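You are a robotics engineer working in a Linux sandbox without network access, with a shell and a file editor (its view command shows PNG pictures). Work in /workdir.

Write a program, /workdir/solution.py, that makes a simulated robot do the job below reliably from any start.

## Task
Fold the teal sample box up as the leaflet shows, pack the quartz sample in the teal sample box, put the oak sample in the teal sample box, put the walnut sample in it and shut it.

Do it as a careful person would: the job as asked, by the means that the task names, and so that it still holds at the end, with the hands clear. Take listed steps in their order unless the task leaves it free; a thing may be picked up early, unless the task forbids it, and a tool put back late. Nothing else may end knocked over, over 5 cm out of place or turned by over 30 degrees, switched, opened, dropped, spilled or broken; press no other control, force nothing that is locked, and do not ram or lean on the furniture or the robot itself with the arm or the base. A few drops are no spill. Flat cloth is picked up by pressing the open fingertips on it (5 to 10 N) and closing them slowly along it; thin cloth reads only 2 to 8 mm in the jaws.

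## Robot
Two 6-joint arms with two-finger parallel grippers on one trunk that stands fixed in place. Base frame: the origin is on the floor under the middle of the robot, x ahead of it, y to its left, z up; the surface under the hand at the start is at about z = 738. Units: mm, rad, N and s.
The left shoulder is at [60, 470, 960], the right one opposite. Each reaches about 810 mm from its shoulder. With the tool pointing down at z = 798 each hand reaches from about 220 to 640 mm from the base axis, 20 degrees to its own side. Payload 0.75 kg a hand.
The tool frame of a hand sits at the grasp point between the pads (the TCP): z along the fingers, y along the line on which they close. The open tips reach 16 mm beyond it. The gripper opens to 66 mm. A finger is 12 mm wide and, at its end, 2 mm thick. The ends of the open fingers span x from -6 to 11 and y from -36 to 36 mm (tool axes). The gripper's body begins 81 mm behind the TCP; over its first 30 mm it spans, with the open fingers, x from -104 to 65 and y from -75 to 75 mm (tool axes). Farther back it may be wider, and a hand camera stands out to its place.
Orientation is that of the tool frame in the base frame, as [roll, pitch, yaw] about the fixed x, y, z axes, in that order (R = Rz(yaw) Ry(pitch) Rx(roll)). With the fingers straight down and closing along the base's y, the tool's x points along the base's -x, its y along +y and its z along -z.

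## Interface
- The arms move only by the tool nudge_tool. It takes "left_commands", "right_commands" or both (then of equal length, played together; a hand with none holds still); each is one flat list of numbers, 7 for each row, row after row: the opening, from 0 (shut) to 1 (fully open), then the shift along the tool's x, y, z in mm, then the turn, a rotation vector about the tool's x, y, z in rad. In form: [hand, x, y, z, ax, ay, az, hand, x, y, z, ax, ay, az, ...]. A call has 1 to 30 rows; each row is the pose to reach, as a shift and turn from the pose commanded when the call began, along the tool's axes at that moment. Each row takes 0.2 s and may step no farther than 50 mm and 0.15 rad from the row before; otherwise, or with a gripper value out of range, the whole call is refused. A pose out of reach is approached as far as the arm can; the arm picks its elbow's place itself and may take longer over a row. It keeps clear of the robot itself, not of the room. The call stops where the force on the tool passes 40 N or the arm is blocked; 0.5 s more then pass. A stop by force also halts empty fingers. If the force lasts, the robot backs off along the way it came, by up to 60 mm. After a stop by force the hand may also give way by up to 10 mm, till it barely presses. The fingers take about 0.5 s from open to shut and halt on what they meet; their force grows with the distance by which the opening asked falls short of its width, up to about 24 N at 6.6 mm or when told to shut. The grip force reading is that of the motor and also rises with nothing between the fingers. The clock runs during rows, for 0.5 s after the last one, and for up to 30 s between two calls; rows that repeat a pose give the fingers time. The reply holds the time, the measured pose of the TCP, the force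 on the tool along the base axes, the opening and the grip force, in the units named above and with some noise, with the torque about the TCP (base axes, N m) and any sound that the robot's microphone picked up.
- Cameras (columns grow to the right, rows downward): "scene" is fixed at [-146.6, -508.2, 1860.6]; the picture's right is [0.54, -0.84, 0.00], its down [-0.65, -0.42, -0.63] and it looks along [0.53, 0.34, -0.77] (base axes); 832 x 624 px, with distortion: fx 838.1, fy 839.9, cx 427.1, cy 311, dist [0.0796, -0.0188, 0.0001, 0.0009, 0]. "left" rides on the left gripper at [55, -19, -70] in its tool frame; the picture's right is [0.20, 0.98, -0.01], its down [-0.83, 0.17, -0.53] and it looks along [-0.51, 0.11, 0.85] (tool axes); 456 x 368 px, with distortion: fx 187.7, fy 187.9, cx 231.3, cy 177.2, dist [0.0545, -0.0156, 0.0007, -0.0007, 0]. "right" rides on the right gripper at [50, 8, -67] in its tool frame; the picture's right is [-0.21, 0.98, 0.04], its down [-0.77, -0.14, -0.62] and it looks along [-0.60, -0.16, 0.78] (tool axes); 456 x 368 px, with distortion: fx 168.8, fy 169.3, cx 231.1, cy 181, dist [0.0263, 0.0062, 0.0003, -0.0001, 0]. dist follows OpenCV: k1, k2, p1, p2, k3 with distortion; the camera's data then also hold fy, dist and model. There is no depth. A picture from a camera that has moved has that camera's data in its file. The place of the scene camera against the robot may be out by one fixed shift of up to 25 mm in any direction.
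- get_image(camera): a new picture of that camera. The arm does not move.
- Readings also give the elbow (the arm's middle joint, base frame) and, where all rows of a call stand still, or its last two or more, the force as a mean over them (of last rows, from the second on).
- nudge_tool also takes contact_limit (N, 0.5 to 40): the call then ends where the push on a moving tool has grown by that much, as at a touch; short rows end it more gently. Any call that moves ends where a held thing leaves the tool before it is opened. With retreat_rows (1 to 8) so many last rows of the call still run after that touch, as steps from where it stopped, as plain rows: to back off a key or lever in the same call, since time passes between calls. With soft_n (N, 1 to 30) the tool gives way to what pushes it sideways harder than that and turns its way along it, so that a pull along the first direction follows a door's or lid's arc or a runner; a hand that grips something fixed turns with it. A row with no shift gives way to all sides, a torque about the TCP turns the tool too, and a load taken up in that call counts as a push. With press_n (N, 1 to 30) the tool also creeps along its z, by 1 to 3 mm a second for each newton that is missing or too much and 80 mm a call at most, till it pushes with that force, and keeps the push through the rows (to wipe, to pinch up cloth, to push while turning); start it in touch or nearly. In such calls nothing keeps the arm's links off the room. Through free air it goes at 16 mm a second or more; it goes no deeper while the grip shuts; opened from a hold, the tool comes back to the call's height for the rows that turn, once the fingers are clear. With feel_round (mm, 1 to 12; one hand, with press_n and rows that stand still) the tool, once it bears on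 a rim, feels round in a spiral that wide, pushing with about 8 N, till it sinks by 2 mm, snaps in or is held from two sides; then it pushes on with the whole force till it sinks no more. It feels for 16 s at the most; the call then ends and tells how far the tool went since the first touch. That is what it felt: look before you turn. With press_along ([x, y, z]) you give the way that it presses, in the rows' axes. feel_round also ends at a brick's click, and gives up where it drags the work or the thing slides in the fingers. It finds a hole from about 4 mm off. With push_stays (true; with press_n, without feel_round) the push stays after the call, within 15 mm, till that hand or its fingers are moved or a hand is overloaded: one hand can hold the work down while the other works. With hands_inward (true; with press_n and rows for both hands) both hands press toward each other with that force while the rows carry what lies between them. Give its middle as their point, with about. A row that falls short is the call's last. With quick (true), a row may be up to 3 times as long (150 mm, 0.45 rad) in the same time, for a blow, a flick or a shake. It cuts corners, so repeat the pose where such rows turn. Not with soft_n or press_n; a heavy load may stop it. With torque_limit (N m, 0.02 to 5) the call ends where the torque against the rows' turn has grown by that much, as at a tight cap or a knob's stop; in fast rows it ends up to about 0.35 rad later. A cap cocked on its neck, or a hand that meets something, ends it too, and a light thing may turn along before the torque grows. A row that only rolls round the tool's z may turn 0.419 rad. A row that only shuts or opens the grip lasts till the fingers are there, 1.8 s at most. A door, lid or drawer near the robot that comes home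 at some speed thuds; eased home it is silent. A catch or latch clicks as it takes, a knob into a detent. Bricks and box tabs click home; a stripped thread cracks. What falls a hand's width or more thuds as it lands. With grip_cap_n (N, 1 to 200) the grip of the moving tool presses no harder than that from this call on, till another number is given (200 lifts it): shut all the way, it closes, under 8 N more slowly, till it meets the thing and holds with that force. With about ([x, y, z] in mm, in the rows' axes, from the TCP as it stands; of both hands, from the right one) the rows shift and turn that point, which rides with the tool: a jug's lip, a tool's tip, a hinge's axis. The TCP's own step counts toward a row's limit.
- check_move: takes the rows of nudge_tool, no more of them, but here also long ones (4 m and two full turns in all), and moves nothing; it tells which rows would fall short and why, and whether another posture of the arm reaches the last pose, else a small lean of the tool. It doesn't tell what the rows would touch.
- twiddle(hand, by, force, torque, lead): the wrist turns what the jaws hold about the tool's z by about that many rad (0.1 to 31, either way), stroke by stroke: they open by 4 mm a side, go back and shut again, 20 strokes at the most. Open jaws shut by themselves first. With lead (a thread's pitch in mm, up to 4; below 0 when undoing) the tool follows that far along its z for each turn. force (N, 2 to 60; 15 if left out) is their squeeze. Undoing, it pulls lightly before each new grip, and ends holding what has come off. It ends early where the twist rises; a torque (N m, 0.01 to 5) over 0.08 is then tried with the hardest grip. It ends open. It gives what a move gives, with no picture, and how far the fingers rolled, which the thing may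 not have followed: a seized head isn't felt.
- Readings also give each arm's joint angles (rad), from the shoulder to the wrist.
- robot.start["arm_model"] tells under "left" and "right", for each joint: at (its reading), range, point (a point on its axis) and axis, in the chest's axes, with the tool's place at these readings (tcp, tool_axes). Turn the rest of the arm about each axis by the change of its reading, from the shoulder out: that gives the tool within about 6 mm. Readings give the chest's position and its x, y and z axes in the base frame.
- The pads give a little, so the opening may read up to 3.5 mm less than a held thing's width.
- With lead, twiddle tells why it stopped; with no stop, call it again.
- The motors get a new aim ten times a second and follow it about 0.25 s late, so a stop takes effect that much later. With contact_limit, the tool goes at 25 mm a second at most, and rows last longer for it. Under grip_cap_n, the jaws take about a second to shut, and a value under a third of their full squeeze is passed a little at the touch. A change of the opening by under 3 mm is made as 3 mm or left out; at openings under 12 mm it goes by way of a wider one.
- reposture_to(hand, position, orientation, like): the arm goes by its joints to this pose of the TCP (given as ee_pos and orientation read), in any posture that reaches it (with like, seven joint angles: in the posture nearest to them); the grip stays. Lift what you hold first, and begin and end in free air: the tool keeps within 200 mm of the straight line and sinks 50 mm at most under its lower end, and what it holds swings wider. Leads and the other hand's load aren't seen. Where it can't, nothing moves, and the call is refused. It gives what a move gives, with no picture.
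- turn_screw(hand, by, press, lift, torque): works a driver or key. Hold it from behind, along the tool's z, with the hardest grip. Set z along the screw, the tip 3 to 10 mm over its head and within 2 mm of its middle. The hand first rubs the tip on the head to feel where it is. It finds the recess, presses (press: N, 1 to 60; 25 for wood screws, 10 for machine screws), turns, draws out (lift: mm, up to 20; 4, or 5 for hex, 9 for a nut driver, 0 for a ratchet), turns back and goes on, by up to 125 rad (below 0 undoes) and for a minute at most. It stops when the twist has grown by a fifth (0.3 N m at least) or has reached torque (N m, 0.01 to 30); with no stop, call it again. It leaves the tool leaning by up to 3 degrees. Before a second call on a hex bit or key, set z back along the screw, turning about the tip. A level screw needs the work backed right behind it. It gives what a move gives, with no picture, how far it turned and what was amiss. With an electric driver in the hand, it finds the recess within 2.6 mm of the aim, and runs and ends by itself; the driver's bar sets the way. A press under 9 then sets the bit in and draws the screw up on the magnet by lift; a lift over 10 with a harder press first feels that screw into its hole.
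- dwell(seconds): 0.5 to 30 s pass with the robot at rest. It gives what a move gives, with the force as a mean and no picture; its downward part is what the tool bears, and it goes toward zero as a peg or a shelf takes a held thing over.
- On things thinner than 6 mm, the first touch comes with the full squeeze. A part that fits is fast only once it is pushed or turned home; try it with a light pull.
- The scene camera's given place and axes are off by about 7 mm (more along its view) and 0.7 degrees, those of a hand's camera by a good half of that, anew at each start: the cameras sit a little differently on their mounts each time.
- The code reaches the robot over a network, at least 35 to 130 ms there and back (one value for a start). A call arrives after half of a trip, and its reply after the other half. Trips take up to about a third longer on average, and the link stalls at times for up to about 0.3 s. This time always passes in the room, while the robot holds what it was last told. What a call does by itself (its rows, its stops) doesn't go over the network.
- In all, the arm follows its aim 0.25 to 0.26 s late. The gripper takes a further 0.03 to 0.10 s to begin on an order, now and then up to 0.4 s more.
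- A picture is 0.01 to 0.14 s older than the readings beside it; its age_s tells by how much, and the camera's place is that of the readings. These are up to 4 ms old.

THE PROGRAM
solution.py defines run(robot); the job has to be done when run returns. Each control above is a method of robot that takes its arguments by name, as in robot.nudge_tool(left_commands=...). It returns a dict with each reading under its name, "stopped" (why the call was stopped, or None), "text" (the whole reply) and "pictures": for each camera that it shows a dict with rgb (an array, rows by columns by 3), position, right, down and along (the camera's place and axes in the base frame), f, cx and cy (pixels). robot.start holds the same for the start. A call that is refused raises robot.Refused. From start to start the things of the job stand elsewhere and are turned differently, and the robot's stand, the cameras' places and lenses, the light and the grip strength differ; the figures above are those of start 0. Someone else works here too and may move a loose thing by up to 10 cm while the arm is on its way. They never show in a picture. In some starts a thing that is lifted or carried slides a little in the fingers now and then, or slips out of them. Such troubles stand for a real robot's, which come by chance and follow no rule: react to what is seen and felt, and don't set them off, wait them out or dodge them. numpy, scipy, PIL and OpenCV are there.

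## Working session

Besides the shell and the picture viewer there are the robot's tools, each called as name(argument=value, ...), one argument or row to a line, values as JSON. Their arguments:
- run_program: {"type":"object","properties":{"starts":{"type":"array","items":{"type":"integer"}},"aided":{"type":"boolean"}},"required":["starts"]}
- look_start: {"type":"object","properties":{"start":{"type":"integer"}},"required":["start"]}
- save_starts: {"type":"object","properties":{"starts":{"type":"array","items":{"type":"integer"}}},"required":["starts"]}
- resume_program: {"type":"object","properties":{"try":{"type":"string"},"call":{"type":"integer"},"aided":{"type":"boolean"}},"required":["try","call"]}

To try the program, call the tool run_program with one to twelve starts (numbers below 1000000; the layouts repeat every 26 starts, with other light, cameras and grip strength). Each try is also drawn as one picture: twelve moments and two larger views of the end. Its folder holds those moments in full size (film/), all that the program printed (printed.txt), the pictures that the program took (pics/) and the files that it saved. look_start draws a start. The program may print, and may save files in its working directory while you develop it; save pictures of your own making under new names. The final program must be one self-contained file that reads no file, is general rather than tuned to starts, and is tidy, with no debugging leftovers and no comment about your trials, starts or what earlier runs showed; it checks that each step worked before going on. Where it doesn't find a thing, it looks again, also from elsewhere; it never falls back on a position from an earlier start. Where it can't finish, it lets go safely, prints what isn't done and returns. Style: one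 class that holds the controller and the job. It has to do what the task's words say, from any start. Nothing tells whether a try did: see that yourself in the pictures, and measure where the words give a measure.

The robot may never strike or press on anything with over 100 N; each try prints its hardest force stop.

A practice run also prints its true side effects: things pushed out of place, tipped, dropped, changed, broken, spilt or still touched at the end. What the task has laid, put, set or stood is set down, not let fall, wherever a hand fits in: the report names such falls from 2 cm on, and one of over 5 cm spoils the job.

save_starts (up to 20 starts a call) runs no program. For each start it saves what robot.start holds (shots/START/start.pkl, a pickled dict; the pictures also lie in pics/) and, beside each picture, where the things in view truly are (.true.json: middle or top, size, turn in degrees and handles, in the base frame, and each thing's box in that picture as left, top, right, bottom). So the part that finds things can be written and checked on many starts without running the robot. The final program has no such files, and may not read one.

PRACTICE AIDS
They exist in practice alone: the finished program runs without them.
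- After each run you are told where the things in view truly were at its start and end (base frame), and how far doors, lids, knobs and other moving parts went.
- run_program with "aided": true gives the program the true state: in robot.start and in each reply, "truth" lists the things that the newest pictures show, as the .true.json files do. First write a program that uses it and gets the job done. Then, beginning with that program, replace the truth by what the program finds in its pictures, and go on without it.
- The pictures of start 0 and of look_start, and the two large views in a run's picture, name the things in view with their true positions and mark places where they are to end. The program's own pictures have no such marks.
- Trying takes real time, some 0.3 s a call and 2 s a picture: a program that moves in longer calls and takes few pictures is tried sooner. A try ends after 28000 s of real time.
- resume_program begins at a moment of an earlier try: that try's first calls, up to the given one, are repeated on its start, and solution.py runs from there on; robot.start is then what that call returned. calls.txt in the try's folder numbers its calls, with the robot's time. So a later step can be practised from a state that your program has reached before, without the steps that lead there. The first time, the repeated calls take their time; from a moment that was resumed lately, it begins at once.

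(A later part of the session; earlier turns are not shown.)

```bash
        tracks = {hand: [self.want[hand]] for hand in HANDS}
        for k in range(1, len(next(iter(poses.values())))):
            n = 1 + int(max(strides(P[k - 1], P[k], .2 * speed, np.clip(.0015 * speed, .04, .125))
                            for P in poses.values()))
            for i, (hand, P) in itertools.product(range(n), poses.items()):
                other = self.balls(OTHER[hand], tracks[OTHER[hand]][-1])
                q, miss, _ = self.solve(hand, blend(P[k - 1], P[k], (i + 1) / n), tracks[hand][-1], other, 8)
                if miss > 2:
                    raise RuntimeError(f'the {hand} hand cannot reach {P[k][:3, 3].round()}')
                tracks[hand].append(q)
        parts = np.int32(np.max([abs(np.diff(tracks[hand], axis=0)).max(1) for hand in poses], 0) // .2 + 1)
        tracks = {hand: [a + (b - a) * (i + 1) / n for a, b, n in zip(Q, Q[1:], parts) for i in range(n)] + Q[-1:] * hold
                  for hand, Q in tracks.items() if hand in poses}
        jaws = {hand: np.r_[np.linspace(self.jaw[hand], width, parts.sum() + 1)[1:], [width] * hold]
                for hand, width in (jaw or {}).items()}
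        self.play(tracks, jaws, rate, gentle, later)

    def move(self, hand, *poses, **options):
        self.path(**options, **{hand: list(poses)})

    def work(self, hand, *poses, **options):
        """Move one hand while the other stays and takes up its force."""
        self.path(**options, **{hand: list(poses), OTHER[hand]: [self.goal(OTHER[hand])] * len(poses)})

    def rise(self, height, *hands):
        self.path(speed=120, **{hand: lift(self.goal(hand), height) for hand in hands})

    def swing(self, **poses):
        """Go through free air by the joints."""
        ends, longest = {}, 0
        for hand, T in poses.items():
            other = OTHER[hand]
            settled = other in ends or other not in poses
            ends[hand] = self.best_posture(hand, T, self.balls(other, ends.get(other, self.want[other])) if settled else None)
            way = [forward(hand, q) for q in np.linspace(self.want[hand], ends[hand], 9)]
            longest = max(longest, *(strides(A, B, 36, .125) for A, B in zip(way, way[1:])))
        eased = .5 - .5 * np.cos(np.linspace(0, np.pi, int(4 * np.pi * longest) + 3)[1:, None])
        self.play({hand: self.want[hand] + eased * (q - self.want[hand]) for hand, q in ends.items()})

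    def grip(self, hand, width, rows=1):
        self.jaw[hand] = width
        self.play({hand: [self.want[hand]] * rows})

    def exert(self, hand, force, rows):
        self.force[hand] = force
        self.play({hand: [self.want[hand]] * rows})

    def push(self, hand, force):
        """Set a hand's force along the box's axes; a hand that pins the box leans against it."""
        other = OTHER[hand]
        self.force[hand] = self.box[:3, :3] @ force
        if self.force[other][2]:
            self.force[other] = -.55 * self.force[hand] * LEVEL + self.force[other] * UP

    def bear(self, hand, way, most):
        """Push harder along a way (box frame), by what the fingertip's lag asks."""
        along = self.box[:3, :3] @ way
        give = ((along @ self.leverage(hand, self.want[hand])) ** 2 / STIFFNESS).sum() * 1e-3
        for _ in range(3):
            self.exert(hand, along * np.clip(norm(self.force[hand]) + self.lag(hand) @ way / give, 0, most), 2)

    def pin(self, hand, T, force):
        self.move(hand, lift(T, 12), speed=120)
        self.move(hand, lift(T, 1))
        self.exert(hand, -force * UP, 4)

    def unpin(self, hand):
        self.exert(hand, 0 * UP, 4)
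        self.move(hand, *[lift(self.goal(hand), z) for z in (3, 7, 12, 110)], speed=150)

    def let_go(self):
        """Stop pushing, open the jaws a little and draw both hands clear, as far as that goes."""
        self.rows, self.carrying = [], False
        for hand in HANDS:
            self.force[hand], self.finger_y[hand] = 0 * UP, 0.
            self.jaw[hand] = np.clip(self.width(hand) + 12, 25, OPEN)
        with contextlib.suppress(RuntimeError):
            self.play({hand: [self.want[hand]] * 3 for hand in HANDS}, rate=99)
        for hand in HANDS:
            T = self.goal(hand)
            rise = max(5, self.box[2, 3] + (300 if self.fold['back wall'] > 8 else 140) - T[2, 3])
            back = -min(rise, 60) * T[:3, 2] * LEVEL
            for aside in (back, 0 * back):
                with contextlib.suppress(RuntimeError):
                    self.move(hand, lift(T, 2), lift(T, 4), *[shifted(aside) @ lift(T, z) for z in (min(rise, 60), rise)])
                    break

    def at(self, point, R, across=0):
        """The hand pose that puts the spot this far across the jaws at a point of the box frame."""
        return self.box @ pose(R, point - across * R[:, 1])

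    def reaching(self, hand, point, closing):
        """The fingertips at a point, tilted away from the shoulder no more than the reach asks."""
        x, y, _ = point - SHOULDER[hand]
        tilt = np.arcsin(np.clip((np.hypot(x, y) - 555) / 215, 0, .8))
        return pose(tilted(np.degrees(np.arctan2(y, x)), np.degrees(tilt), closing), point)

    def one_finger(self, point, R, side):
        """The lowest corner of the open finger on this side at a point of the box frame."""
        return self.at(point + 4.5 * abs(R[2, 0]) * UP, R, FINGER_CORNERS[0, 1] * np.sign(R[:, 1] @ side))

    def pinning(self, hand, x, y):
        return self.at([x, y, 4], facing([-.2 * np.sign(x - 20), .45 * SIDE[hand], -1], SIDE[hand] * LEFT))

    def astride(self, point, lean, width=0):
        """Fingers that close along the box's length: one tip at the point, the other 'width' toward the lid."""
        return self.at(point + width / 2 * turned(LEFT, UP, lean), facing(turned(-UP, LEFT, lean), -AHEAD))

    # ------------------------------------------------------------------ pictures and calibration

    def look(self, *cameras):
        return [self.view(camera, self.call('get_image', camera=camera)['pictures'][camera]) for camera in cameras]

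    def view(self, camera, picture):
        view = dict(picture, camera=camera)
        if camera in HANDS:
            q = np.delete(self.last[camera + '_joint angles'], 2)
            T, F = camera_pose(picture) @ inv(self.mount[camera]), forward(camera, q)
            J = jacobian(camera, q) * np.repeat([1, 200], 3)[:, None]
            miss = np.r_[T[:3, 3] - F[:3, 3], 200 * rotvec(T[:3, :3] @ F[:3, :3].T)]
            view['q'] = q + np.linalg.solve(J.T @ J + 400 * np.eye(6), J.T @ miss)
        return view

    def eye(self, view, cal=None):
        """The true pose of the camera that took a view."""
        camera = view['camera']
        cal = self.cal[camera] if cal is None else cal
        seat = pose(rotmat(cal[3:6] * 1e-3), cal[:3])
        if camera in HANDS:
            return shifted(cal[13:]) @ forward(camera, view['q'] + cal[7:13] * 1e-3) @ self.mount[camera] @ seat
        return camera_pose(view) @ seat

    def from_above(self, view, image, area, step, height):
        """An image of a view, laid out on a level plane: rows along x, columns along y."""
        x, y = np.meshgrid(*[np.arange(*span, step) for span in area], indexing='ij')
        points = apply(inv(self.eye(view)), np.stack([x, y, np.full_like(x, height)], -1))
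        pixels = np.float32(project(view, points))
        pixels[points[..., 2] < 10] = -9
        return cv2.remap(image, pixels[..., 0], pixels[..., 1], cv2.INTER_CUBIC)

    @staticmethod
    def outline_distances():
        """A map, in mm steps, of the signed distance to the flat blank's outline."""
        card = np.zeros((3600, 2400), np.uint8)
        for *_, outline in PANELS.values():
            cv2.fillPoly(card, [np.int32(np.round(np.add(outline, [300, 370]) * 4))], 1)
        for slot in (232, 333):
            card[1114:1132, 4 * slot:4 * (slot + 35)] = 0
        outside, inside = (cv2.distanceTransform(mask, cv2.DIST_L2, 0) for mask in (1 - card, card))
        return (outside - inside)[::4, ::4] / 4 + .12

    def off_blank(self, x, y):
        return map_coordinates(self.outline, [y + 370, x + 300], order=1, mode='nearest', output=float)

    @staticmethod
    def traced(view):
        """A view with its teal and its wood marked, and with the rays along which the two meet."""
        rgb = blur(view['rgb'], .6)
        tint = tealness(blur(rgb, .8))
        teal, wood = tint > .15, (tint < -.02) & (rgb[..., 0] > 60)
        beside, rim = wood & (grow(teal, 15) > 0), np.zeros((0, 3))
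        if beside.sum() > 50:
            ground, card = unit(np.median(rgb[beside], 0)), np.median(rgb[teal], 0)
            share = rgb @ (card - ground * (card @ ground))
            share = share / np.maximum(grow(cv2.blur(share, (3, 3)), 7), 1) - .5
            between, pixels = (grow(teal, 5) > 0) & (grow(wood, 7) > 0), []
            for dy, dx in ((0, 1), (1, 0)):
                beyond = np.roll(share, (-dy, -dx), (0, 1))
                y, x = np.add(np.nonzero((between & (share * beyond < 0))[2:-2, 2:-2]), 2)
                u = share[y, x] / (share[y, x] - beyond[y, x])
                pixels.append(np.c_[x + dx * u, y + dy * u])
            pixels = np.vstack(pixels)[::3, None].copy()
            if len(pixels) > 13:
                rays = cv2.undistortPointsIter(pixels, *lens(view), None, None, (3, 30, 1e-9))[:, 0]
                rim = np.c_[rays, np.ones(len(rays))]
        return dict(view, teal=teal, wood=wood, rim=rim)

    def misfit(self, view, eye):
        """How far (px) the rim in a view lies from the flat blank's outline, for a camera pose in the box frame."""
        rays = view['rim'] @ eye[:3, :3].T
        far = (1.5 - eye[2, 3]) / np.minimum(rays[:, 2], -.05)
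        return self.off_blank(*(eye[:2, 3] + far[:, None] * rays[:, :2]).T) / (far / view['f'] + .5)

    def finger_pixels(self, views):
        """Where the outer corners of the open fingertips show in the pictures of one hand."""
        grey, found = blur(np.mean([view['rgb'][..., 1] for view in views], 0), .5), []
        for k, corner in zip((1, -1), FINGER_CORNERS):
            marks = corner + [[0, 0, 0], [-8, 0, 0], [4, 6 * k, -16]]
            pixel, end, back = project(views[0], apply(inv(self.mount[views[0]['camera']]), marks))
            out = unit(unit(pixel - back) + unit(pixel - end))
            across = np.array([-out[1], out[0]])
            for size in (30, 14, 8):
                u, v = np.meshgrid(*[np.linspace(-size, size, 121)] * 2, indexing='ij')
                grid = np.float32(pixel + u[..., None] * out + v[..., None] * across)
                patch = cv2.remap(grey, grid[..., 0], grid[..., 1], cv2.INTER_LINEAR)
                dark = patch < (np.percentile(patch[:20], 15) + np.median(patch[90:, 30:91])) / 2
                parts = cv2.connectedComponents(np.uint8(dark))[1]
                finger = parts == np.bincount(parts[:20].ravel(), minlength=2)[1:].argmax() + 1
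                if finger.any():
                    a, b = (u + v / 2)[finger].max(), (u - v / 2)[finger].max()
                    pixel = pixel + out * (a + b) / 2 + across * (a - b)
            found.append(pixel)
        return np.array(found)

    def calibrate(self, views, scales):
        """Fit the blank's pose, the cameras' seats and the joints' offsets; tells which share of the rim fits."""
        own = {camera: [view for view in views if view['camera'] == camera] for camera in CAMERAS}
        fingers = {hand: self.finger_pixels(own[hand]) for hand in HANDS}
        part = {'scene': slice(4, 11), 'left': slice(11, 27), 'right': slice(27, 43)}
        start = self.box

        def blank(x):
            return start @ pose(rot_z(x[3] * 1e-3), x[:3])

        @functools.lru_cache(maxsize=None)
        def errors(camera, place, cal):
            cal, to_blank = np.array(cal), inv(blank(place))
            found = [self.misfit(view, to_blank @ self.eye(view, cal)) - cal[6] for view in own[camera]]
            if camera in HANDS:
                seat = self.mount[camera] @ pose(rotmat(cal[3:6] * 1e-3), cal[:3])
                off = project(own[camera][0], apply(inv(seat), FINGER_CORNERS)) - fingers[camera]
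                found.append(np.tile(.1 * off.ravel(), 1000))
            return np.concatenate(found)

        seat_spread = [4] * 3 + [6] * 3 + [.3]
        arm_spread = [30] * 3 + [60] * 3 + [4] * 3
        spread = np.array([1e3] * 4 + [20] * 3 + [10] * 3 + [.3] + (seat_spread + arm_spread) * 2)
        x = descend(lambda x: np.concatenate([errors(c, tuple(x[:4]), tuple(x[part[c]])) for c in CAMERAS]),
                    np.concatenate([np.zeros(4), *(self.cal[camera] for camera in part)]), spread, scales)
        self.box, self.cal = blank(x), {camera: x[part[camera]] for camera in CAMERAS}
        return np.mean(np.concatenate([abs(self.misfit(view, inv(self.box) @ self.eye(view))) < 1.5 for view in views]))

    def match_blank(self, views):
        """The flat blank's rough pose, by matching its shape on a map of the table, and how well it matches."""
        plan = sum(self.from_above(view, np.float32(view['teal']) - .7 * np.float32(view['wood']),
                                   ((-200, 1100), (-900, 1000)), 8., self.box[2, 3]) for view in views)
        x, y = np.meshgrid(*[np.arange(-400, 401, 8.)] * 2, indexing='ij')
        found = []
        for a in np.radians(np.arange(-180, 180, 4)):
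            shape = np.float32(self.off_blank(np.cos(a) * x + np.sin(a) * y, np.cos(a) * y - np.sin(a) * x) < 0)
            _, score, _, (column, row) = cv2.minMaxLoc(cv2.matchTemplate(plan, shape, cv2.TM_CCORR))
            found.append((score / shape.sum(), a, 200 + 8 * row, -500 + 8 * column))
        score, a, x, y = max(found)
        return pose(rot_z(a), [x, y, self.box[2, 3]]), score

    def find_blank(self):
        """Find the flat blank from high above the table; gives the views."""
        self.jaw = dict.fromkeys(HANDS, OPEN)
        for x, y, z in ((270, 200, 1080), (300, 380, 1100), (400, 200, 1100)):
            self.swing(**{hand: pose(tilted(0, 0, 90 + 20 * SIDE[hand]), [x, -y * SIDE[hand], z]) for hand in HANDS})
            self.resync()
            views = [self.traced(view) for view in self.look(*CAMERAS)]
            rough, score = self.match_blank(views)
            if score > .9:
                break
        else:
            raise RuntimeError('the flat box is not to be seen')

        def blank(x):
            return rough @ pose(rot_z(x[2] * 1e-3), x * LEVEL)

        self.box = blank(descend(lambda x: np.concatenate([self.misfit(v, inv(blank(x)) @ self.eye(v)) for v in views]),
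                                 np.zeros(3), np.full(3, 1e3), (20, 14, 10, 7, 5, 3, 2, 1.5, 1.5)))
        return views

    def survey(self, views, stands):
        """Look at the flat blank from more stands (azimuth, tilt, closing line, distance) and calibrate on it."""
        views, middle = list(views), apply(self.box, 75 * LEFT)[1]
        for azimuth, tilt, closing, distance in stands:
            poses = {}
            for hand, side in SIDE.items():
                R = tilted(side * azimuth, tilt, 90 + side * (closing - 90))
                aim = apply(self.box, (75 - 185 * side) * LEFT)
                x, y, z = aim - R @ apply(self.mount[hand], distance * unit([0, -.3, 1]))
                place = np.clip(x, 280, 500), middle - side * max(side * (middle - y), 150), max(z, aim[2] + 110)
                poses[hand] = within_reach(hand, pose(R, place))
            with contextlib.suppress(RuntimeError):
                self.swing(**poses)
                views += [self.traced(view) for view in self.look(*HANDS)]
        fitting = self.calibrate(views, (8, 6, 4, 3, 2, 2, 1.5, 1.5, 1.5))
        self.see_samples(views)
        self.map_table(views[:3])
        return fitting > .7

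    # ------------------------------------------------------------------ the box's place and folds

    def panel_mesh(self):
        """Convex hulls of the panels, and short pieces of their cut edges, for drawing the box."""
        hulls, cuts = [], []
        for index, (*_, outline) in enumerate(PANELS.values()):
            hull = cv2.convexHull(np.float32(outline))[:, 0].astype(float)
            hulls.append(hull[np.minimum(np.arange(8), len(hull) - 1)])
            for start, end in zip(hull, np.roll(hull, -1, 0)):
                out = unit([end[1] - start[1], start[0] - end[0], 0])
                points = np.linspace(start, end, int(norm(end - start) / 14) + 2)
                free = self.off_blank(*((points[:-1] + points[1:]) / 2 + 3 * out[:2]).T) > 1
                cuts += [(index, [[*a, -1.5], [*a, 1.5], [*b, 1.5], [*b, -1.5]], out)
                         for a, b in zip(points[:-1][free], points[1:][free])]
        hulls = np.array(hulls)
        normals = (np.roll(hulls, -1, 1) - hulls)[..., ::-1] * [1, -1]
        solid = np.concatenate([np.dstack([hulls, np.full(hulls.shape[:2], z)]) for z in (-1.5, 1.5)], 1)
        owner, quad, out = map(np.array, zip(*cuts))
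        return dict(hull=solid, normal=normals, limit=(normals * hulls).sum(2), owner=owner, quad=quad, out=out)

    @staticmethod
    def subpixels(K, points):
        points = points @ K.T
        return np.int32(16 * points[..., :2] / np.maximum(points[..., 2:], 15))

    def evidence(self, view, scale):
        """A view without distortion as a map: 1 teal, -1 not teal, 0 hidden by the dark robot or a sample."""
        rgb = blur(view['rgb'], .5)
        tint, bright = tealness(rgb), rgb.max(2)
        teal = tint > .15
        around = (tint < .06) & (grow(teal, 25) > 0)
        if min(teal.sum(), around.sum()) < 200:
            return None
        lit = bright > .62 * np.percentile(bright[around], 70)
        high, low = np.median(tint[teal]), np.median(tint[around & lit])
        votes = np.float32(np.clip(1.4 * (2 * tint - high - low) / (high - low), -1, 1))
        votes[(votes < 0) & (grow(lit & (votes < 0), 3) == 0)] = 0
        K, distortion = lens(view)
        scaled, size = K * [[scale], [scale], [1]], tuple(int(n * scale) for n in votes.shape[::-1])
        maps = cv2.initUndistortRectifyMap(K, distortion, None, scaled, size, cv2.CV_32F)
        votes = cv2.remap(blur(votes, .4 / scale) if scale < 1 else votes, *maps, cv2.INTER_LINEAR)
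        to_camera, hidden = inv(self.eye(view)), np.zeros(votes.shape, np.uint8)
        for T in filter(self.in_tray, self.samples.values()):
            block = apply(to_camera @ T, np.vstack([1.1 * SAMPLE_CORNERS, 1.1 * SAMPLE_CORNERS - 20 * UP]))
            cv2.fillConvexPoly(hidden, cv2.convexHull(self.subpixels(scaled, block)), 1, shift=4)
        return np.where(hidden, votes.clip(0), votes), scaled, to_camera

    def draw(self, poses, K, shape):
        """Where teal shows, for panel poses in a camera's frame. Cut edges are not teal."""
        mesh, R, p, owner = self.mesh, poses[:, :3, :3], poses[:, :3, 3], self.mesh['owner']
        image = np.zeros(shape, np.uint8)
        for pixels in self.subpixels(K, mesh['hull'] @ R.transpose(0, 2, 1) + p[:, None]):
            cv2.fillConvexPoly(image, cv2.convexHull(pixels), 1, shift=4)
        quads = mesh['quad'] @ R[owner].transpose(0, 2, 1) + p[owner, None]
        centres = quads.mean(1)
        shown = (centres * np.einsum('kij,kj->ki', R[owner], mesh['out'])).sum(1) < -.25 * norm(centres, axis=1)
        eye, rays = -(p[:, None] @ R), centres[shown] @ R
        u = -eye[..., 2] / (rays[..., 2] + 1e-9)
        hits = (eye + u[..., None] * rays)[..., :2]
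        hidden = ((hits @ mesh['normal'].transpose(0, 2, 1) <= mesh['limit'][:, None]).all(2) & (u > 0) & (u < 1)
                  & (np.arange(len(poses))[:, None] != owner[shown]))
        return cv2.fillPoly(image, list(self.subpixels(K, quads[shown][~hidden.any(0)])), 0, shift=4)

    def match(self, evidence, box, fold):
        poses, total = box @ panel_poses(fold), 0
        for votes, K, to_camera in evidence:
            drawn = self.draw(to_camera @ poses, K, votes.shape)
            total += cv2.mean(votes, drawn)[0] * cv2.countNonZero(drawn)
        return total

    def unexplained(self, evidence):
        """The share of the box's image in which the model and the pictures disagree."""
        poses, wrong, right = self.box @ panel_poses(self.fold), 1, 1
        for votes, K, to_camera in evidence:
            drawn = self.draw(to_camera @ poses, K, votes.shape)
            wrong += morph(grow(drawn, 15) * (votes * (2. * drawn - 1) < -.5), cv2.MORPH_ERODE, 3).sum()
            right += (drawn * (votes > .5)).sum()
        return wrong / right

    def scan(self, evidence, *hinges):
        """Set these hinges to the angles that match best."""
        spans = [np.arange(-48 if 'ear' in name else 0, 121 if len(hinges) == 1 else 97, 6.) for name in hinges]
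        folds = ({**self.fold, **dict(zip(hinges, angles))} for angles in itertools.product(*spans))
        self.fold = max(folds, key=lambda fold: self.match(evidence, self.box, fold))

    def refine(self, evidence, hinges, steps):
        """Climb to the best match by the box's place and turn and by these hinges."""
        ways, pivot = list(np.eye(3 + len(hinges))), 60 * LEFT
        if hinges in (FRONT, BACK):
            ways.append(ways[3] - 1.3 * ways[4])
        best = self.match(evidence, self.box, self.fold)
        for step, way in itertools.product(steps, ways):
            for change in (step * way, -step * way):
                before = best
                for _ in range(8):
                    R = rot_z(change[2] / 170)
                    box = self.box @ pose(R, pivot - R @ pivot + change[:3] * LEVEL)
                    fold = {**self.fold, **{name: max(self.fold[name] + a, -60 if 'ear' in name else 0)
                                            for name, a in zip(hinges, change[3:])}}
                    score = self.match(evidence, box, fold)
                    if score <= best:
                        break
                    best, self.box, self.fold = score, box, fold
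                if best > before:
                    break

    def measure(self, views, hinges):
        """Fit the box's pose and these hinges to the views; tells the share that stays unexplained."""
        self.see_samples([view for view in views if view['camera'] != 'left'])
        coarse, fine = (list(filter(None, (self.evidence(view, scale) for view in views))) for scale in (.5, 1.5))
        hinges += tuple(name for name in PANELS if 'ear' in name and PANELS[name][0] in hinges)
        groups = [hinges] if hinges in (FRONT, BACK) else [[name] for name in hinges]
        for evidence, steps in ((coarse, (16, 8, 8, 4, 4, 2)), (fine, (3, 2, 1, 1, .5))):
            for group in groups:
                self.scan(evidence if len(group) == 1 else coarse, *group)
            self.refine(evidence, hinges, steps)
        return self.unexplained(coarse)

    def inspect(self, *hinges):
        """Look at the box from four stands, and measure where it is and how these hinges stand."""
        self.jaw = dict.fromkeys(HANDS, OPEN)
        high = 130 * (self.fold['flap'] > 30)
        back = 90 * (self.fold['near back ear'] > 60 and 'near back ear' not in hinges)
        for tolerance in (.03, .06, .15):
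            self.swing(left=within_reach('left', self.at([-20, 175 + back, 170 + high], tilted(-90, 35, 165))),
                       right=within_reach('right', self.at([-20, -115, 170], tilted(90, 35, 15))))
            views = self.look(*HANDS)
            self.swing(left=within_reach('left', self.at([-150, 230, 200 + high], tilted(0, 10, 90))),
                       right=within_reach('right', self.at([-150, -170, 200], tilted(0, 10, 90))))
            self.resync()
            if self.measure(views + self.look(*CAMERAS), hinges) < tolerance:
                return
        raise RuntimeError('the box does not look as it should')

    # ------------------------------------------------------------------ the samples and the table

    def spot_samples(self, view, height, area=((170, 800), (-850, 200)), held=False):
        """The labelled blocks whose tops show at this height, each as (doubt, name, pose of its top)."""
        step, origin, eye = 1.5, np.array(area)[:, 0], self.eye(view)[:3, 3]
        image = np.log(np.float32(self.from_above(view, view['rgb'], area, step, height)) + 6)
        white = morph(image[..., 2] + .3 * image[..., 0], cv2.MORPH_CLOSE, 5)
        strips = cv2.morphologyEx(white, cv2.MORPH_TOPHAT, cv2.getStructuringElement(cv2.MORPH_ELLIPSE, (17, 17)))
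        strips = blur(morph(strips, cv2.MORPH_ERODE, 4), 6)
        rings = np.array([LABEL + border(18, 5), LABEL + border(23, 9.5), border(38.3, 22.3), border(41.7, 25.7),
                          border(31, 4) + 11 * LEFT])

        def placed(x):
            return pose(rot_z(x[2] / 40), [*x[:2], height])

        def colours(x):
            pixels = np.float32((apply(placed(x), rings)[..., :2] - origin) / step).reshape(20, -1, 2)
            return cv2.remap(image, pixels[..., 1], pixels[..., 0], cv2.INTER_LINEAR).reshape(5, 4, -1, 3)

        def worth(x):
            label, around, inner, outer, top = colours(x).mean(2)
            return (np.sqrt(np.maximum(label - around, 0)[:, 2]).sum() + .7 * np.sqrt(norm(inner - outer, axis=1)).sum()
                    - abs(inner - top.mean(0)).mean(1).sum())

        peaks = np.argwhere((strips == grow(strips, 21)) & (strips > .05))
        for peak in sorted(peaks, key=lambda p: -white[tuple(p)] - 2 * strips[tuple(p)])[:25]:
            x = max((np.r_[origin + step * peak + (rot_z(a) @ (along * AHEAD - LABEL))[:2], 40 * a]
                     for a in np.arange(0, 6.28, .175) for along in (-5, 0, 5)), key=worth)
            for size in (3, 3, 2, 2, 1, 1, 1, .5, .5):
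                x = max([x, *(x + size * np.eye(3)), *(x - size * np.eye(3))], key=worth)
            label, around, inner, outer, top = colours(x)
            tint = np.median(top, (0, 1))
            off = {name: tint - np.percentile(label, 80, axis=(0, 1)) - np.log(TINTS[name]) for name in TINTS}
            unlike, name = min((np.hypot(d.mean(), 3 * d.std()), name) for name, d in off.items())
            contrast = (label - around).mean(1)[:, 2].min()
            uneven = np.percentile(abs(np.array([around, inner, top]) - tint), 85)
            edge = np.sort(norm((inner - outer).mean(1), axis=1))[1]
            if contrast > .1 and uneven < .24 and edge > .07 and unlike < .33 and (held or outer.max(2).min() > 1.9):
                far = norm(eye - placed(x)[:3, 3]) / view['f']
                yield far + (view['camera'] != 'right') + 5 * (uneven + unlike), name, placed(x)

    def in_tray(self, T):
        return self.fold['front wall'] > 80 and abs((inv(self.box) @ T)[:2, 3]).max() < 85

    def see_samples(self, views):
        """Note where the views show samples; gives their names."""
        least = {}
        for view in views:
            for doubt, name, T in self.spot_samples(view, self.box[2, 3] + SAMPLE_TOP):
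                if doubt < least.get(name, np.inf):
                    sight = (self.eye(view) - T)[:3, 3]
                    least[name], self.samples[name] = doubt, shifted(3 * self.in_tray(T) * sight / sight[2]) @ T
        return set(least)

    def find_sample(self, name):
        self.jaw['right'] = OPEN
        over_box = np.clip(self.box[:2, 3] - [0, 40], [300, -400], [470, -40])
        for x, y, closing in ((400, -330, 90), (330, -600, 30), (*over_box, 120), (520, -520, 90), (360, -330, 210)):
            self.swing(right=within_reach('right', pose(tilted(0, 0, closing), [x, y, self.box[2, 3] + 240])))
            views = self.look('right', 'scene')
            seen = self.see_samples(views)
            self.map_table(views)
            if name in seen:
                return
        raise RuntimeError(f'the {name} sample is not to be seen')

    def map_table(self, views):
        """Mark the cells that look like the table between the box and the samples."""
        known = hull_cells(np.vstack([apply(self.box, [-200 * LEFT, 300 * LEFT]),
                                      *(apply(T, SAMPLE_CORNERS) for T in self.samples.values())]))
        for view in views:
            image = self.from_above(view, blur(view['rgb'], 1), AREA, CELL, self.box[2, 3] - 1.5)
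            image = cv2.medianBlur(image, 3).clip(0)
            light = image.sum(2) + 1
            hue, bare = image / light[..., None], known & (tealness(image) < .03) & (light > 20)
            if bare.sum() < 200:
                continue
            bare &= light > .7 * np.percentile(light[bare], 80)
            ratio = light / np.median(light[bare])
            alike = ((norm(hue - np.median(hue[bare], 0), axis=2) < .022) & (abs(np.log(ratio)) < .4)
                     & (morph(ratio, cv2.MORPH_GRADIENT, 3) < .2))
            parts = cv2.connectedComponents(morph(np.uint8(alike), cv2.MORPH_OPEN, 3), connectivity=4)[1]
            self.table |= grow(np.isin(parts, parts[bare]) & (parts > 0), 3) > 0
        self.table = morph(np.uint8(self.table | known | self.swept([self.box], .85)), cv2.MORPH_CLOSE, 9) > 0

    def swept(self, boxes, size=1):
        """The cells that the box passes over between these poses."""
        return np.any([hull_cells(np.vstack([apply(box, size * apply(T, hull)) for box in boxes]))
                       for T, hull in zip(panel_poses(self.fold), self.mesh['hull'])], 0)

    def zone(self, target):
        """The cells that the box needs on its way to a pose, and those that the folding needs."""
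        x, y = GRID[..., 0] - TRAY_PLACE[0], GRID[..., 1] - TRAY_PLACE[1]
        way = self.swept([blend(self.box, target, u) for u in np.linspace(0, 1, 5)])
        return way | (abs(x - 10) < 110) & (y > -208) | (abs(x) < 20) & (y > -242)

    def can_follow(self, *poses):
        """Whether the right hand can pass through these poses without leaving their orientation."""
        other = self.balls('left', self.want['left'])
        try:
            q = self.best_posture('right', poses[0], other)
        except RuntimeError:
            return False
        for (A, B), u in itertools.product(zip(poses, poses[1:]), (.25, .5, .75, 1)):
            q, miss, twist = self.solve('right', blend(A, B, u), q, other, 1)
            if miss > 1 or twist > .07:
                return False
        return True

    @staticmethod
    def grasps(T, upright):
        """Hand poses that close across a sample's width, the straightest first."""
        found = []
        tilts, skews = ((0,), (0,)) if upright else ((0, 10, -10, 20, -20, 30, -30, 39, -39, 47, -47), (0, 18, -18))
        for tilt, skew, flip in itertools.product(tilts, skews, (0, 180)):
            R = T[:3, :3] @ tilted(flip + skew, tilt, flip + skew + 90)
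            point = T[:3, 3] - (15 - 4 * abs(R[2, 0])) * UP + 5 * R[:, 2] * LEVEL
            found.append((abs(tilt) + 2 * abs(skew) + 4 * R[0, 0], pose(R, point)))
        return [grasp for _, grasp in sorted(found, key=lambda option: option[0])]

    def holds_sample(self):
        return 41 < self.width('right') < 52

    def slid(self, name, grip):
        """How far a held sample has slid from the pose 'grip' that it had in the fingers."""
        T = self.tip('right') @ grip
        area = [(middle - 90, middle + 90) for middle in T[:2, 3]]
        found = [(doubt, *(seen - T)[:3, 3]) for doubt, kind, seen in
                 self.spot_samples(self.look('right')[0], T[2, 3], area, held=True) if kind == name]
        return T[:3, 0] * (T[:3, 0] @ min(found)[1:]) if found else 0 * UP

    def carry(self, name, routes, upright=False):
        """Pick a sample up and set it down by one of the routes for its grasp; False if no grasp suits."""
        self.jaw['right'] = OPEN
        for _ in range(4):
            T = self.samples[name]
            plan = next(([grasp, *route] for grasp in self.grasps(T, upright) if self.can_follow(lift(grasp, 90), grasp)
                         for route in routes(grasp)
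                         if self.can_follow(lift(grasp, 90), grasp, *route, lift(route[-1], 90))), None)
            if plan is None:
                return False
            self.swing(right=lift(plan[0], 90))
            if name not in self.see_samples(self.look('right')):
                self.find_sample(name)
            elif abs(apply(inv(T) @ self.samples[name], SAMPLE_CORNERS) - SAMPLE_CORNERS).max() < 10:
                break
        else:
            raise RuntimeError(f'the {name} sample does not stay where it was seen')
        grasp, *route, end = self.samples[name] @ inv(T) @ plan[0], *plan[1:]
        self.move('right', lift(grasp, 30), grasp, hold=1)
        if self.lag('right')[2] < -7:
            raise RuntimeError('a finger came down on something')
        self.grip('right', 0, 2)
        if not self.holds_sample():
            raise RuntimeError(f'no hold on the {name} sample')
        self.carrying, grip = True, inv(self.tip('right')) @ self.samples[name]
        try:
            self.move('right', route[0])
            self.move('right', *route[1:], speed=90)
            end = shifted(-self.slid(name, grip)) @ end
            self.move('right', lift(end, (route[-1] - end)[2, 3]), lift(end, -2), speed=30, hold=1)
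        except RuntimeError:
            self.grip('right', 0, 2)
            if self.holds_sample():
                here = self.goal('right')
                self.move('right', lift(here, (grasp - here)[2, 3] + 75), lift(grasp, 75), grasp)
            raise
        self.carrying = False
        self.grip('right', 57, 2)
        self.move('right', lift(end, 25), lift(end, 100), speed=90)
        self.grip('right', OPEN)
        if name not in self.see_samples(self.look('right')):
            self.find_sample(name)
        return True

    def rake(self, name):
        """Pull a sample that lies beyond the jaws' reach toward the shoulder."""
        top = self.samples[name][:3, 3]
        away = (top - SHOULDER['right']) * LEVEL
        azimuth, behind = np.degrees(np.arctan2(away[1], away[0])), min(38, 738 - norm(away))

        def at(r, z):
            return pose(tilted(azimuth, 46, azimuth + 90), top + (behind + r) * unit(away) + z * UP)

        self.jaw['right'] = 34.
        self.swing(right=at(0, 60))
        self.move('right', at(0, -9))
        self.move('right', at(-110, -9))
        self.move('right', at(-105, -5), at(-105, 80))
        self.find_sample(name)

    def park(self, name, zone):
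        """Set a sample down on a free spot of the table, outside the zone and within easy reach."""
        here, far = self.samples[name][:2, 3], norm(GRID - SHOULDER['right'][:2], axis=2)
        room = np.min([depth(~zone) - 55, depth(self.table) - 42, 535 - far, far - 260, GRID[..., 0] - 285,
                       *(norm(GRID - T[:2, 3], axis=2) - 100 for other, T in self.samples.items() if other != name)], 0)
        worth = np.minimum(room, 25) - .04 * norm(GRID - here, axis=2)
        spot = np.unravel_index(worth.argmax(), worth.shape)
        if room[spot] < -8:
            raise RuntimeError('there is no room on the table')

        def routes(grasp):
            for a in (0, .8, -.8):
                end = pose(rot_z(a), [*GRID[spot], 0]) @ shifted([*-here, 0]) @ grasp
                height = 64 if self.in_tray(grasp) else 30
                yield [lift(grasp, height), lift(end, height), end]

        if not self.carry(name, routes):
            self.rake(name)

    def make_room(self, target):
        """Move the samples out of the way that the box takes to a pose."""
        clear = depth(~self.zone(target))
        for _ in range(12):
            near = [name for name, T in self.samples.items() if clear[tuple(cell(T[:3, 3]))] < 46 and not self.in_tray(T)]
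            if not near:
                return
            name = min(near, key=lambda name: norm(self.samples[name][:3, 3] - SHOULDER['right']))
            if not self.attempt(self.park, name, self.zone(target)):
                self.find_sample(name)
        raise RuntimeError('a sample stays in the way')

    def packed(self, name):
        """Whether a sample lies in the tray and leaves room for the wings and the flap."""
        x, y, _ = apply(inv(self.box) @ self.samples[name], SAMPLE_CORNERS).T
        return abs(x).max() < 80 and -82 < y.min() and y.max() < 93

    def free_slot(self, name):
        """The place and turn in the tray, nearest to a sample's own, that the other samples leave free."""
        own = SLOTS[name]
        others = [inv(T) @ self.box for other, T in self.samples.items() if other != name and self.in_tray(T)]
        needed = np.vstack([SAMPLE_CORNERS, *border(40, 24), *border(8, 34)])

        def cost(slot):
            points = apply(pose(rot_z(np.radians(slot[2])), [*slot[:2], 0]), needed)
            gap = min([(abs(apply(T, points)[:, :2]) - [40, 24]).max(1).min() for T in others] + [4])
            return norm(np.subtract(slot, own)) - 100 * gap

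        return min([own, *itertools.product(np.linspace(-38, 38, 9), np.linspace(-38, 38, 9), (0, 90))], key=cost)

    def put_in(self, name):
        x, y, turn = self.free_slot(name)

        def routes(grasp):
            here, inside = inv(self.box) @ grasp, self.in_tray(grasp)
            floor, edge = here[2, 3] + 3 * (not inside), np.clip(here[:2, 3], -155, 155)
            over_wall = [] if inside else [(*edge, 30), (*edge, 64), (*np.clip(edge, -25, 25), 64)]
            for R in sorted((tilted(0, 0, turn + a) for a in (90, 270)), key=lambda R: -R[:, 0] @ here[:3, 0]):
                yield [lift(grasp, 30), *(self.at(p + floor * UP, R) for p in (*over_wall, (.7 * x, .7 * y, 30), (x, y, 0)))]

        if not self.carry(name, routes, upright=True):
            self.park(name, self.zone(self.box))

    def pack(self, name):
        for _ in range(8):
            self.inspect()
            self.find_sample(name)
            if self.packed(name) or self.attempt(self.put_in, name) and self.packed(name):
                return
        raise RuntimeError(f'the {name} sample does not go into the box')

    # ------------------------------------------------------------------ sliding the box

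    def drag(self, target):
        """Slide the box to a pose with the fingertips pressed on it."""
        def far(hand, point):
            return max(norm((apply(box, point) - SHOULDER[hand])[:2]) for box in (self.box, target))

        spots = {}
        for hand, y in (('left', 250), ('right', -125 if self.fold['front wall'] < 20 else -55)):
            spot = np.array([np.clip(330 - apply(self.box, y * LEFT)[0], -25, 70), y, 1.5])
            if far(hand, spot) < 690:
                spots[hand] = spot
        if len(spots) < 2:
            spot = np.array([0, 65, 1.5])
            spots = {min(HANDS, key=lambda hand: far(hand, spot)): spot}

        def on(hand, u, z=0):
            return lift(self.reaching(hand, apply(blend(self.box, target, u), spots[hand]), 90 + 20 * SIDE[hand]), z)

        def go(stations, **options):
            self.path(**options, **{hand: [on(hand, *station) for station in stations] for hand in spots})

        self.jaw = dict.fromkeys(HANDS, 0.)
        self.swing(**{hand: on(hand, 0, 70) if hand in spots else pose(tilted(0, 0, 90 + 20 * side), [300, -300 * side, 950])
                      for hand, side in SIDE.items()})
        go([(0, 12)], speed=120, later=True)
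        go([(0, 0)], speed=30)
        self.force.update(dict.fromkeys(spots, -13 * UP))
        go([(0, 0)], hold=2)
        ends = {hand: (on(hand, 1) + self.tip(hand) - self.goal(hand))[:3, 3] for hand in spots}
        for k in range(7):
            short = {hand: (ends[hand] - self.tip(hand)[:3, 3]) * LEVEL for hand in spots}
            if k and max(map(norm, short.values())) < 4:
                break
            for hand in spots:
                self.force[hand] = self.force[hand] + 3 * short[hand] / (norm(short[hand]) + 6)
            go([(u, 0) for u in ((1, 1) if k else (.25, .5, .75, 1))], speed=70)
        self.force.update(dict.fromkeys(spots, 0 * UP))
        go([(1, 0)], hold=2)
        go([(1, 130)], speed=150)

    def stands_at(self, target, slack):
        off = inv(target) @ self.box
        return abs(off[0, 3]) < slack and abs(off[1, 3]) < 1.7 * slack and abs(off[1, 0]) < slack / 150

    def place_blank(self):
        """Find the things, calibrate, and slide the flat blank to where both hands can work on it."""
        for _ in range(3):
            views = self.find_blank()
            self.calibrate(views, (40, 30, 25, 20, 15, 12, 10, 8, 6, 4, 3, 2, 2))
            if self.survey(views, ((90, 35, 40, 260), (90, 15, 90, 190), (130, 25, 170, 260))):
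                break
        for name in SLOTS:
            if name not in self.samples:
                self.find_sample(name)
        for _ in range(7):
            target = shifted([*TRAY_PLACE, self.box[2, 3]])
            self.make_room(target)
            if not self.stands_at(target, 9):
                self.attempt(self.drag, target)
            views = self.find_blank()
            self.see_samples(views)
            if self.stands_at(target, 9) and self.survey(views, (
                    (130, 25, 170, 260), (20, 30, 140, 240), (90, 15, 90, 190),
                    (90, 35, 40, 260), (30, 10, -10, 240), (0, 0, 90, 300))):
                return
        raise RuntimeError('the flat box cannot be brought into place')

    def bring(self, x, y):
        target = shifted([x, y, self.box[2, 3]])
        for _ in range(6):
            self.make_room(target)
            if self.stands_at(target, 12):
                return
            self.attempt(self.drag, target)
            self.inspect()
        raise RuntimeError('the box does not slide')

    # ------------------------------------------------------------------ folding

    def lift_edge(self, hand, crease, out, length, R, push):
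        """Raise a flat panel by pushing a fingertip's corner against its cut edge; tells whether the corner held."""
        def at(a, r, z):
            return self.one_finger(crease + (length + r) * turned(out, UP, a) + z * UP, R, out)

        self.move(hand, at(0, 9, 14), speed=120, later=True)
        self.move(hand, at(0, 8, 1), at(0, 8, -3), speed=25, later=True)
        self.exert(hand, -7 * UP, 2)
        z = -4 - self.lag(hand)[2]
        self.force[hand] = 0 * UP
        if z < -6.5:  # the finger is beyond the table's edge
            self.inset = min(self.inset + 35, 140)
            self.move(hand, at(0, 12, -3), at(0, 12, 14))
            return False
        self.move(hand, at(0, 8, z), at(0, 8, z + 4), at(0, 5, z), at(0, -1, z), speed=25)
        for share in (.6, 1):
            self.push(hand, -share * push * out)
            self.work(hand, at(0, -1, z), hold=2)
        r, z = -1 - self.lag(hand) @ out, z - self.lag(hand)[2]
        holding = -push * out + 3 * unit((self.goal(hand)[:3, 3] - SHOULDER[hand]) * LEVEL) @ self.box[:3, :3]
        self.push(hand, holding + 1.5 * UP)
        self.work(hand, at(0, r, z + 1), speed=max(z + 4, abs(r + 1), 1) / 2.2, gentle=True, rate=.13, later=True)
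        self.push(hand, holding + 180 / length * UP)
        for a, speed in ((6, .2), (16, .3), (32, .4)):
            self.work(hand, at(a, r, z), speed=length * speed, rate=.1, later=a < 32)
        held = self.lag(hand) @ out < 10 + length / 15
        self.push(hand, 0 * UP)
        self.work(hand, *[at(32, r, z + 6 * (not held)) for r in (3, 12, 25)], rate=7)
        return held

    def fold_flat(self, name, most, effort):
        """Get a finger under a panel that lies on the table and fold it over to the angle 'most'."""
        hand, along, first, last, spot, push = FLAT_FOLDS[name]
        _, crease, out, outline = PANELS[name]
        if name == 'front wall':
            chord = on_front(self.fold[name], self.fold['wall top'], 50) - crease
        else:
            chord = ((outline @ out[:2]).max() - crease @ out) * turned(out, UP, self.fold[name])
        other, edge = OTHER[hand], abs(np.cross(out, UP))
        crease, low = crease + along * edge, -edge * np.sign(edge @ first)
        length, angle = norm(chord), np.degrees(np.arctan2(chord[2], chord @ out))

        def way(a):
            return turned(out, UP, a)

        def fingers(a):
            return facing(unit(first) + min(a / 80, 1) * (unit(last) - unit(first)), low)

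        def at(a, extra=0):
            """The finger's inner face against the panel's edge, with its tip a little past that."""
            R = fingers(a)
            shank = unit(unit(edge * (R[:, 2] @ edge) - R[:, 2]) + .07 * out)
            rim = crease + length * way(a) - 1.5 * way(a + 90)
            past = shank * min(12, (rim[2] + 1) / shank[2]) if shank @ way(a + 90) > 0 else 12 * way(a)
            return self.one_finger(rim + extra * out - past, R, out)

        self.finger_y[hand] = FINGER_CORNERS[0, 1] * np.sign(fingers(0)[:, 1] @ out)
        self.jaw, pin = {hand: OPEN, other: 0.}, self.pinning(other, *spot)
        self.swing(**{other: lift(pin, 80), hand: lift(at(angle, 8), 70)})
        self.pin(other, pin, 22)
        corner = facing(edge * np.clip(edge @ first / -first[2], -.55, .55) - .11 * out - UP, low - .15 * out)
        under = chord[2] > (7 if effort == 1 else 13) or self.lift_edge(hand, crease, out, length, corner, effort * push)
        if under:
            angle = max(angle, 9)
            self.move(hand, lift(at(angle, 10), 12), speed=120)
            self.move(hand, at(angle, 10), at(angle, -2), speed=30)
            self.push(hand, -5 * out)
            self.work(hand, at(angle, -2), hold=1)
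            stages = np.linspace(angle, most, int((most - angle) / 35) + 2)
            for a, b in zip(stages, stages[1:]):
                self.push(hand, CREASE_MOMENT / length * way(b + 80) - 4 * out * (b < 70))
                self.work(hand, *[at(x, -2 * (b < 70)) for x in np.linspace(a, b, 5)[1:]])
            if most > 140:
                self.bear(hand, way(most + 90), 16)
            self.push(hand, 0 * UP)
            self.work(hand, *map(at, np.linspace(most, .4 * most, 7)[1:]))
        self.rise(70, hand)
        self.finger_y[hand] = 0.
        self.unpin(other)
        return under

    def start_fold(self, name):
        """Start a fold by pinning the panel flat and tipping the rest of the box up by the opposite side."""
        _, crease, out, _ = PANELS[name]
        pin = self.at(crease + 6 * out + [0, 50 if 'side' in name else 225, 4], facing([0, -.45, -1], -LEFT))

        def at(a):
            wall = turned(UP, out, a / 2)
            return self.at(91.5 * out + 183 * turned(-out, UP, a) + 28 * wall - 30 * LEFT, facing(.4 * LEFT - wall, LEFT))

        self.jaw = {'left': 0., 'right': 50.}
        self.swing(left=lift(pin, 90), right=lift(at(0), 70))
        self.pin('left', pin, 20)
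        self.move('right', at(0), speed=100)
        self.grip('right', 0)
        for force, angles in ((3, (10, 20, 30, 40)), (0, (30, 20, 10, 0))):
            self.force['right'] = force * UP
            self.move('right', *map(at, angles))
        self.grip('right', 50)
        self.rise(70, 'right')
        self.unpin('left')

    def fold_ear(self, name, most):
        """Hold a standing side with one hand and sweep its ear inward with the other."""
        side, crease, out, _ = PANELS[name]
        _, wall, outward, _ = PANELS[side]
        hand = 'left' if out[1] > 0 else 'right'
        other = OTHER[hand]

        def at(a):
            point = wall + crease + 28 * UP + 40 * turned(out, -outward, a) - 12 * turned(out, -outward, a + 90)
            T = self.reaching(hand, apply(self.box, point), 90)
            return lift(T, 4.5 * abs(T[2, 0]))

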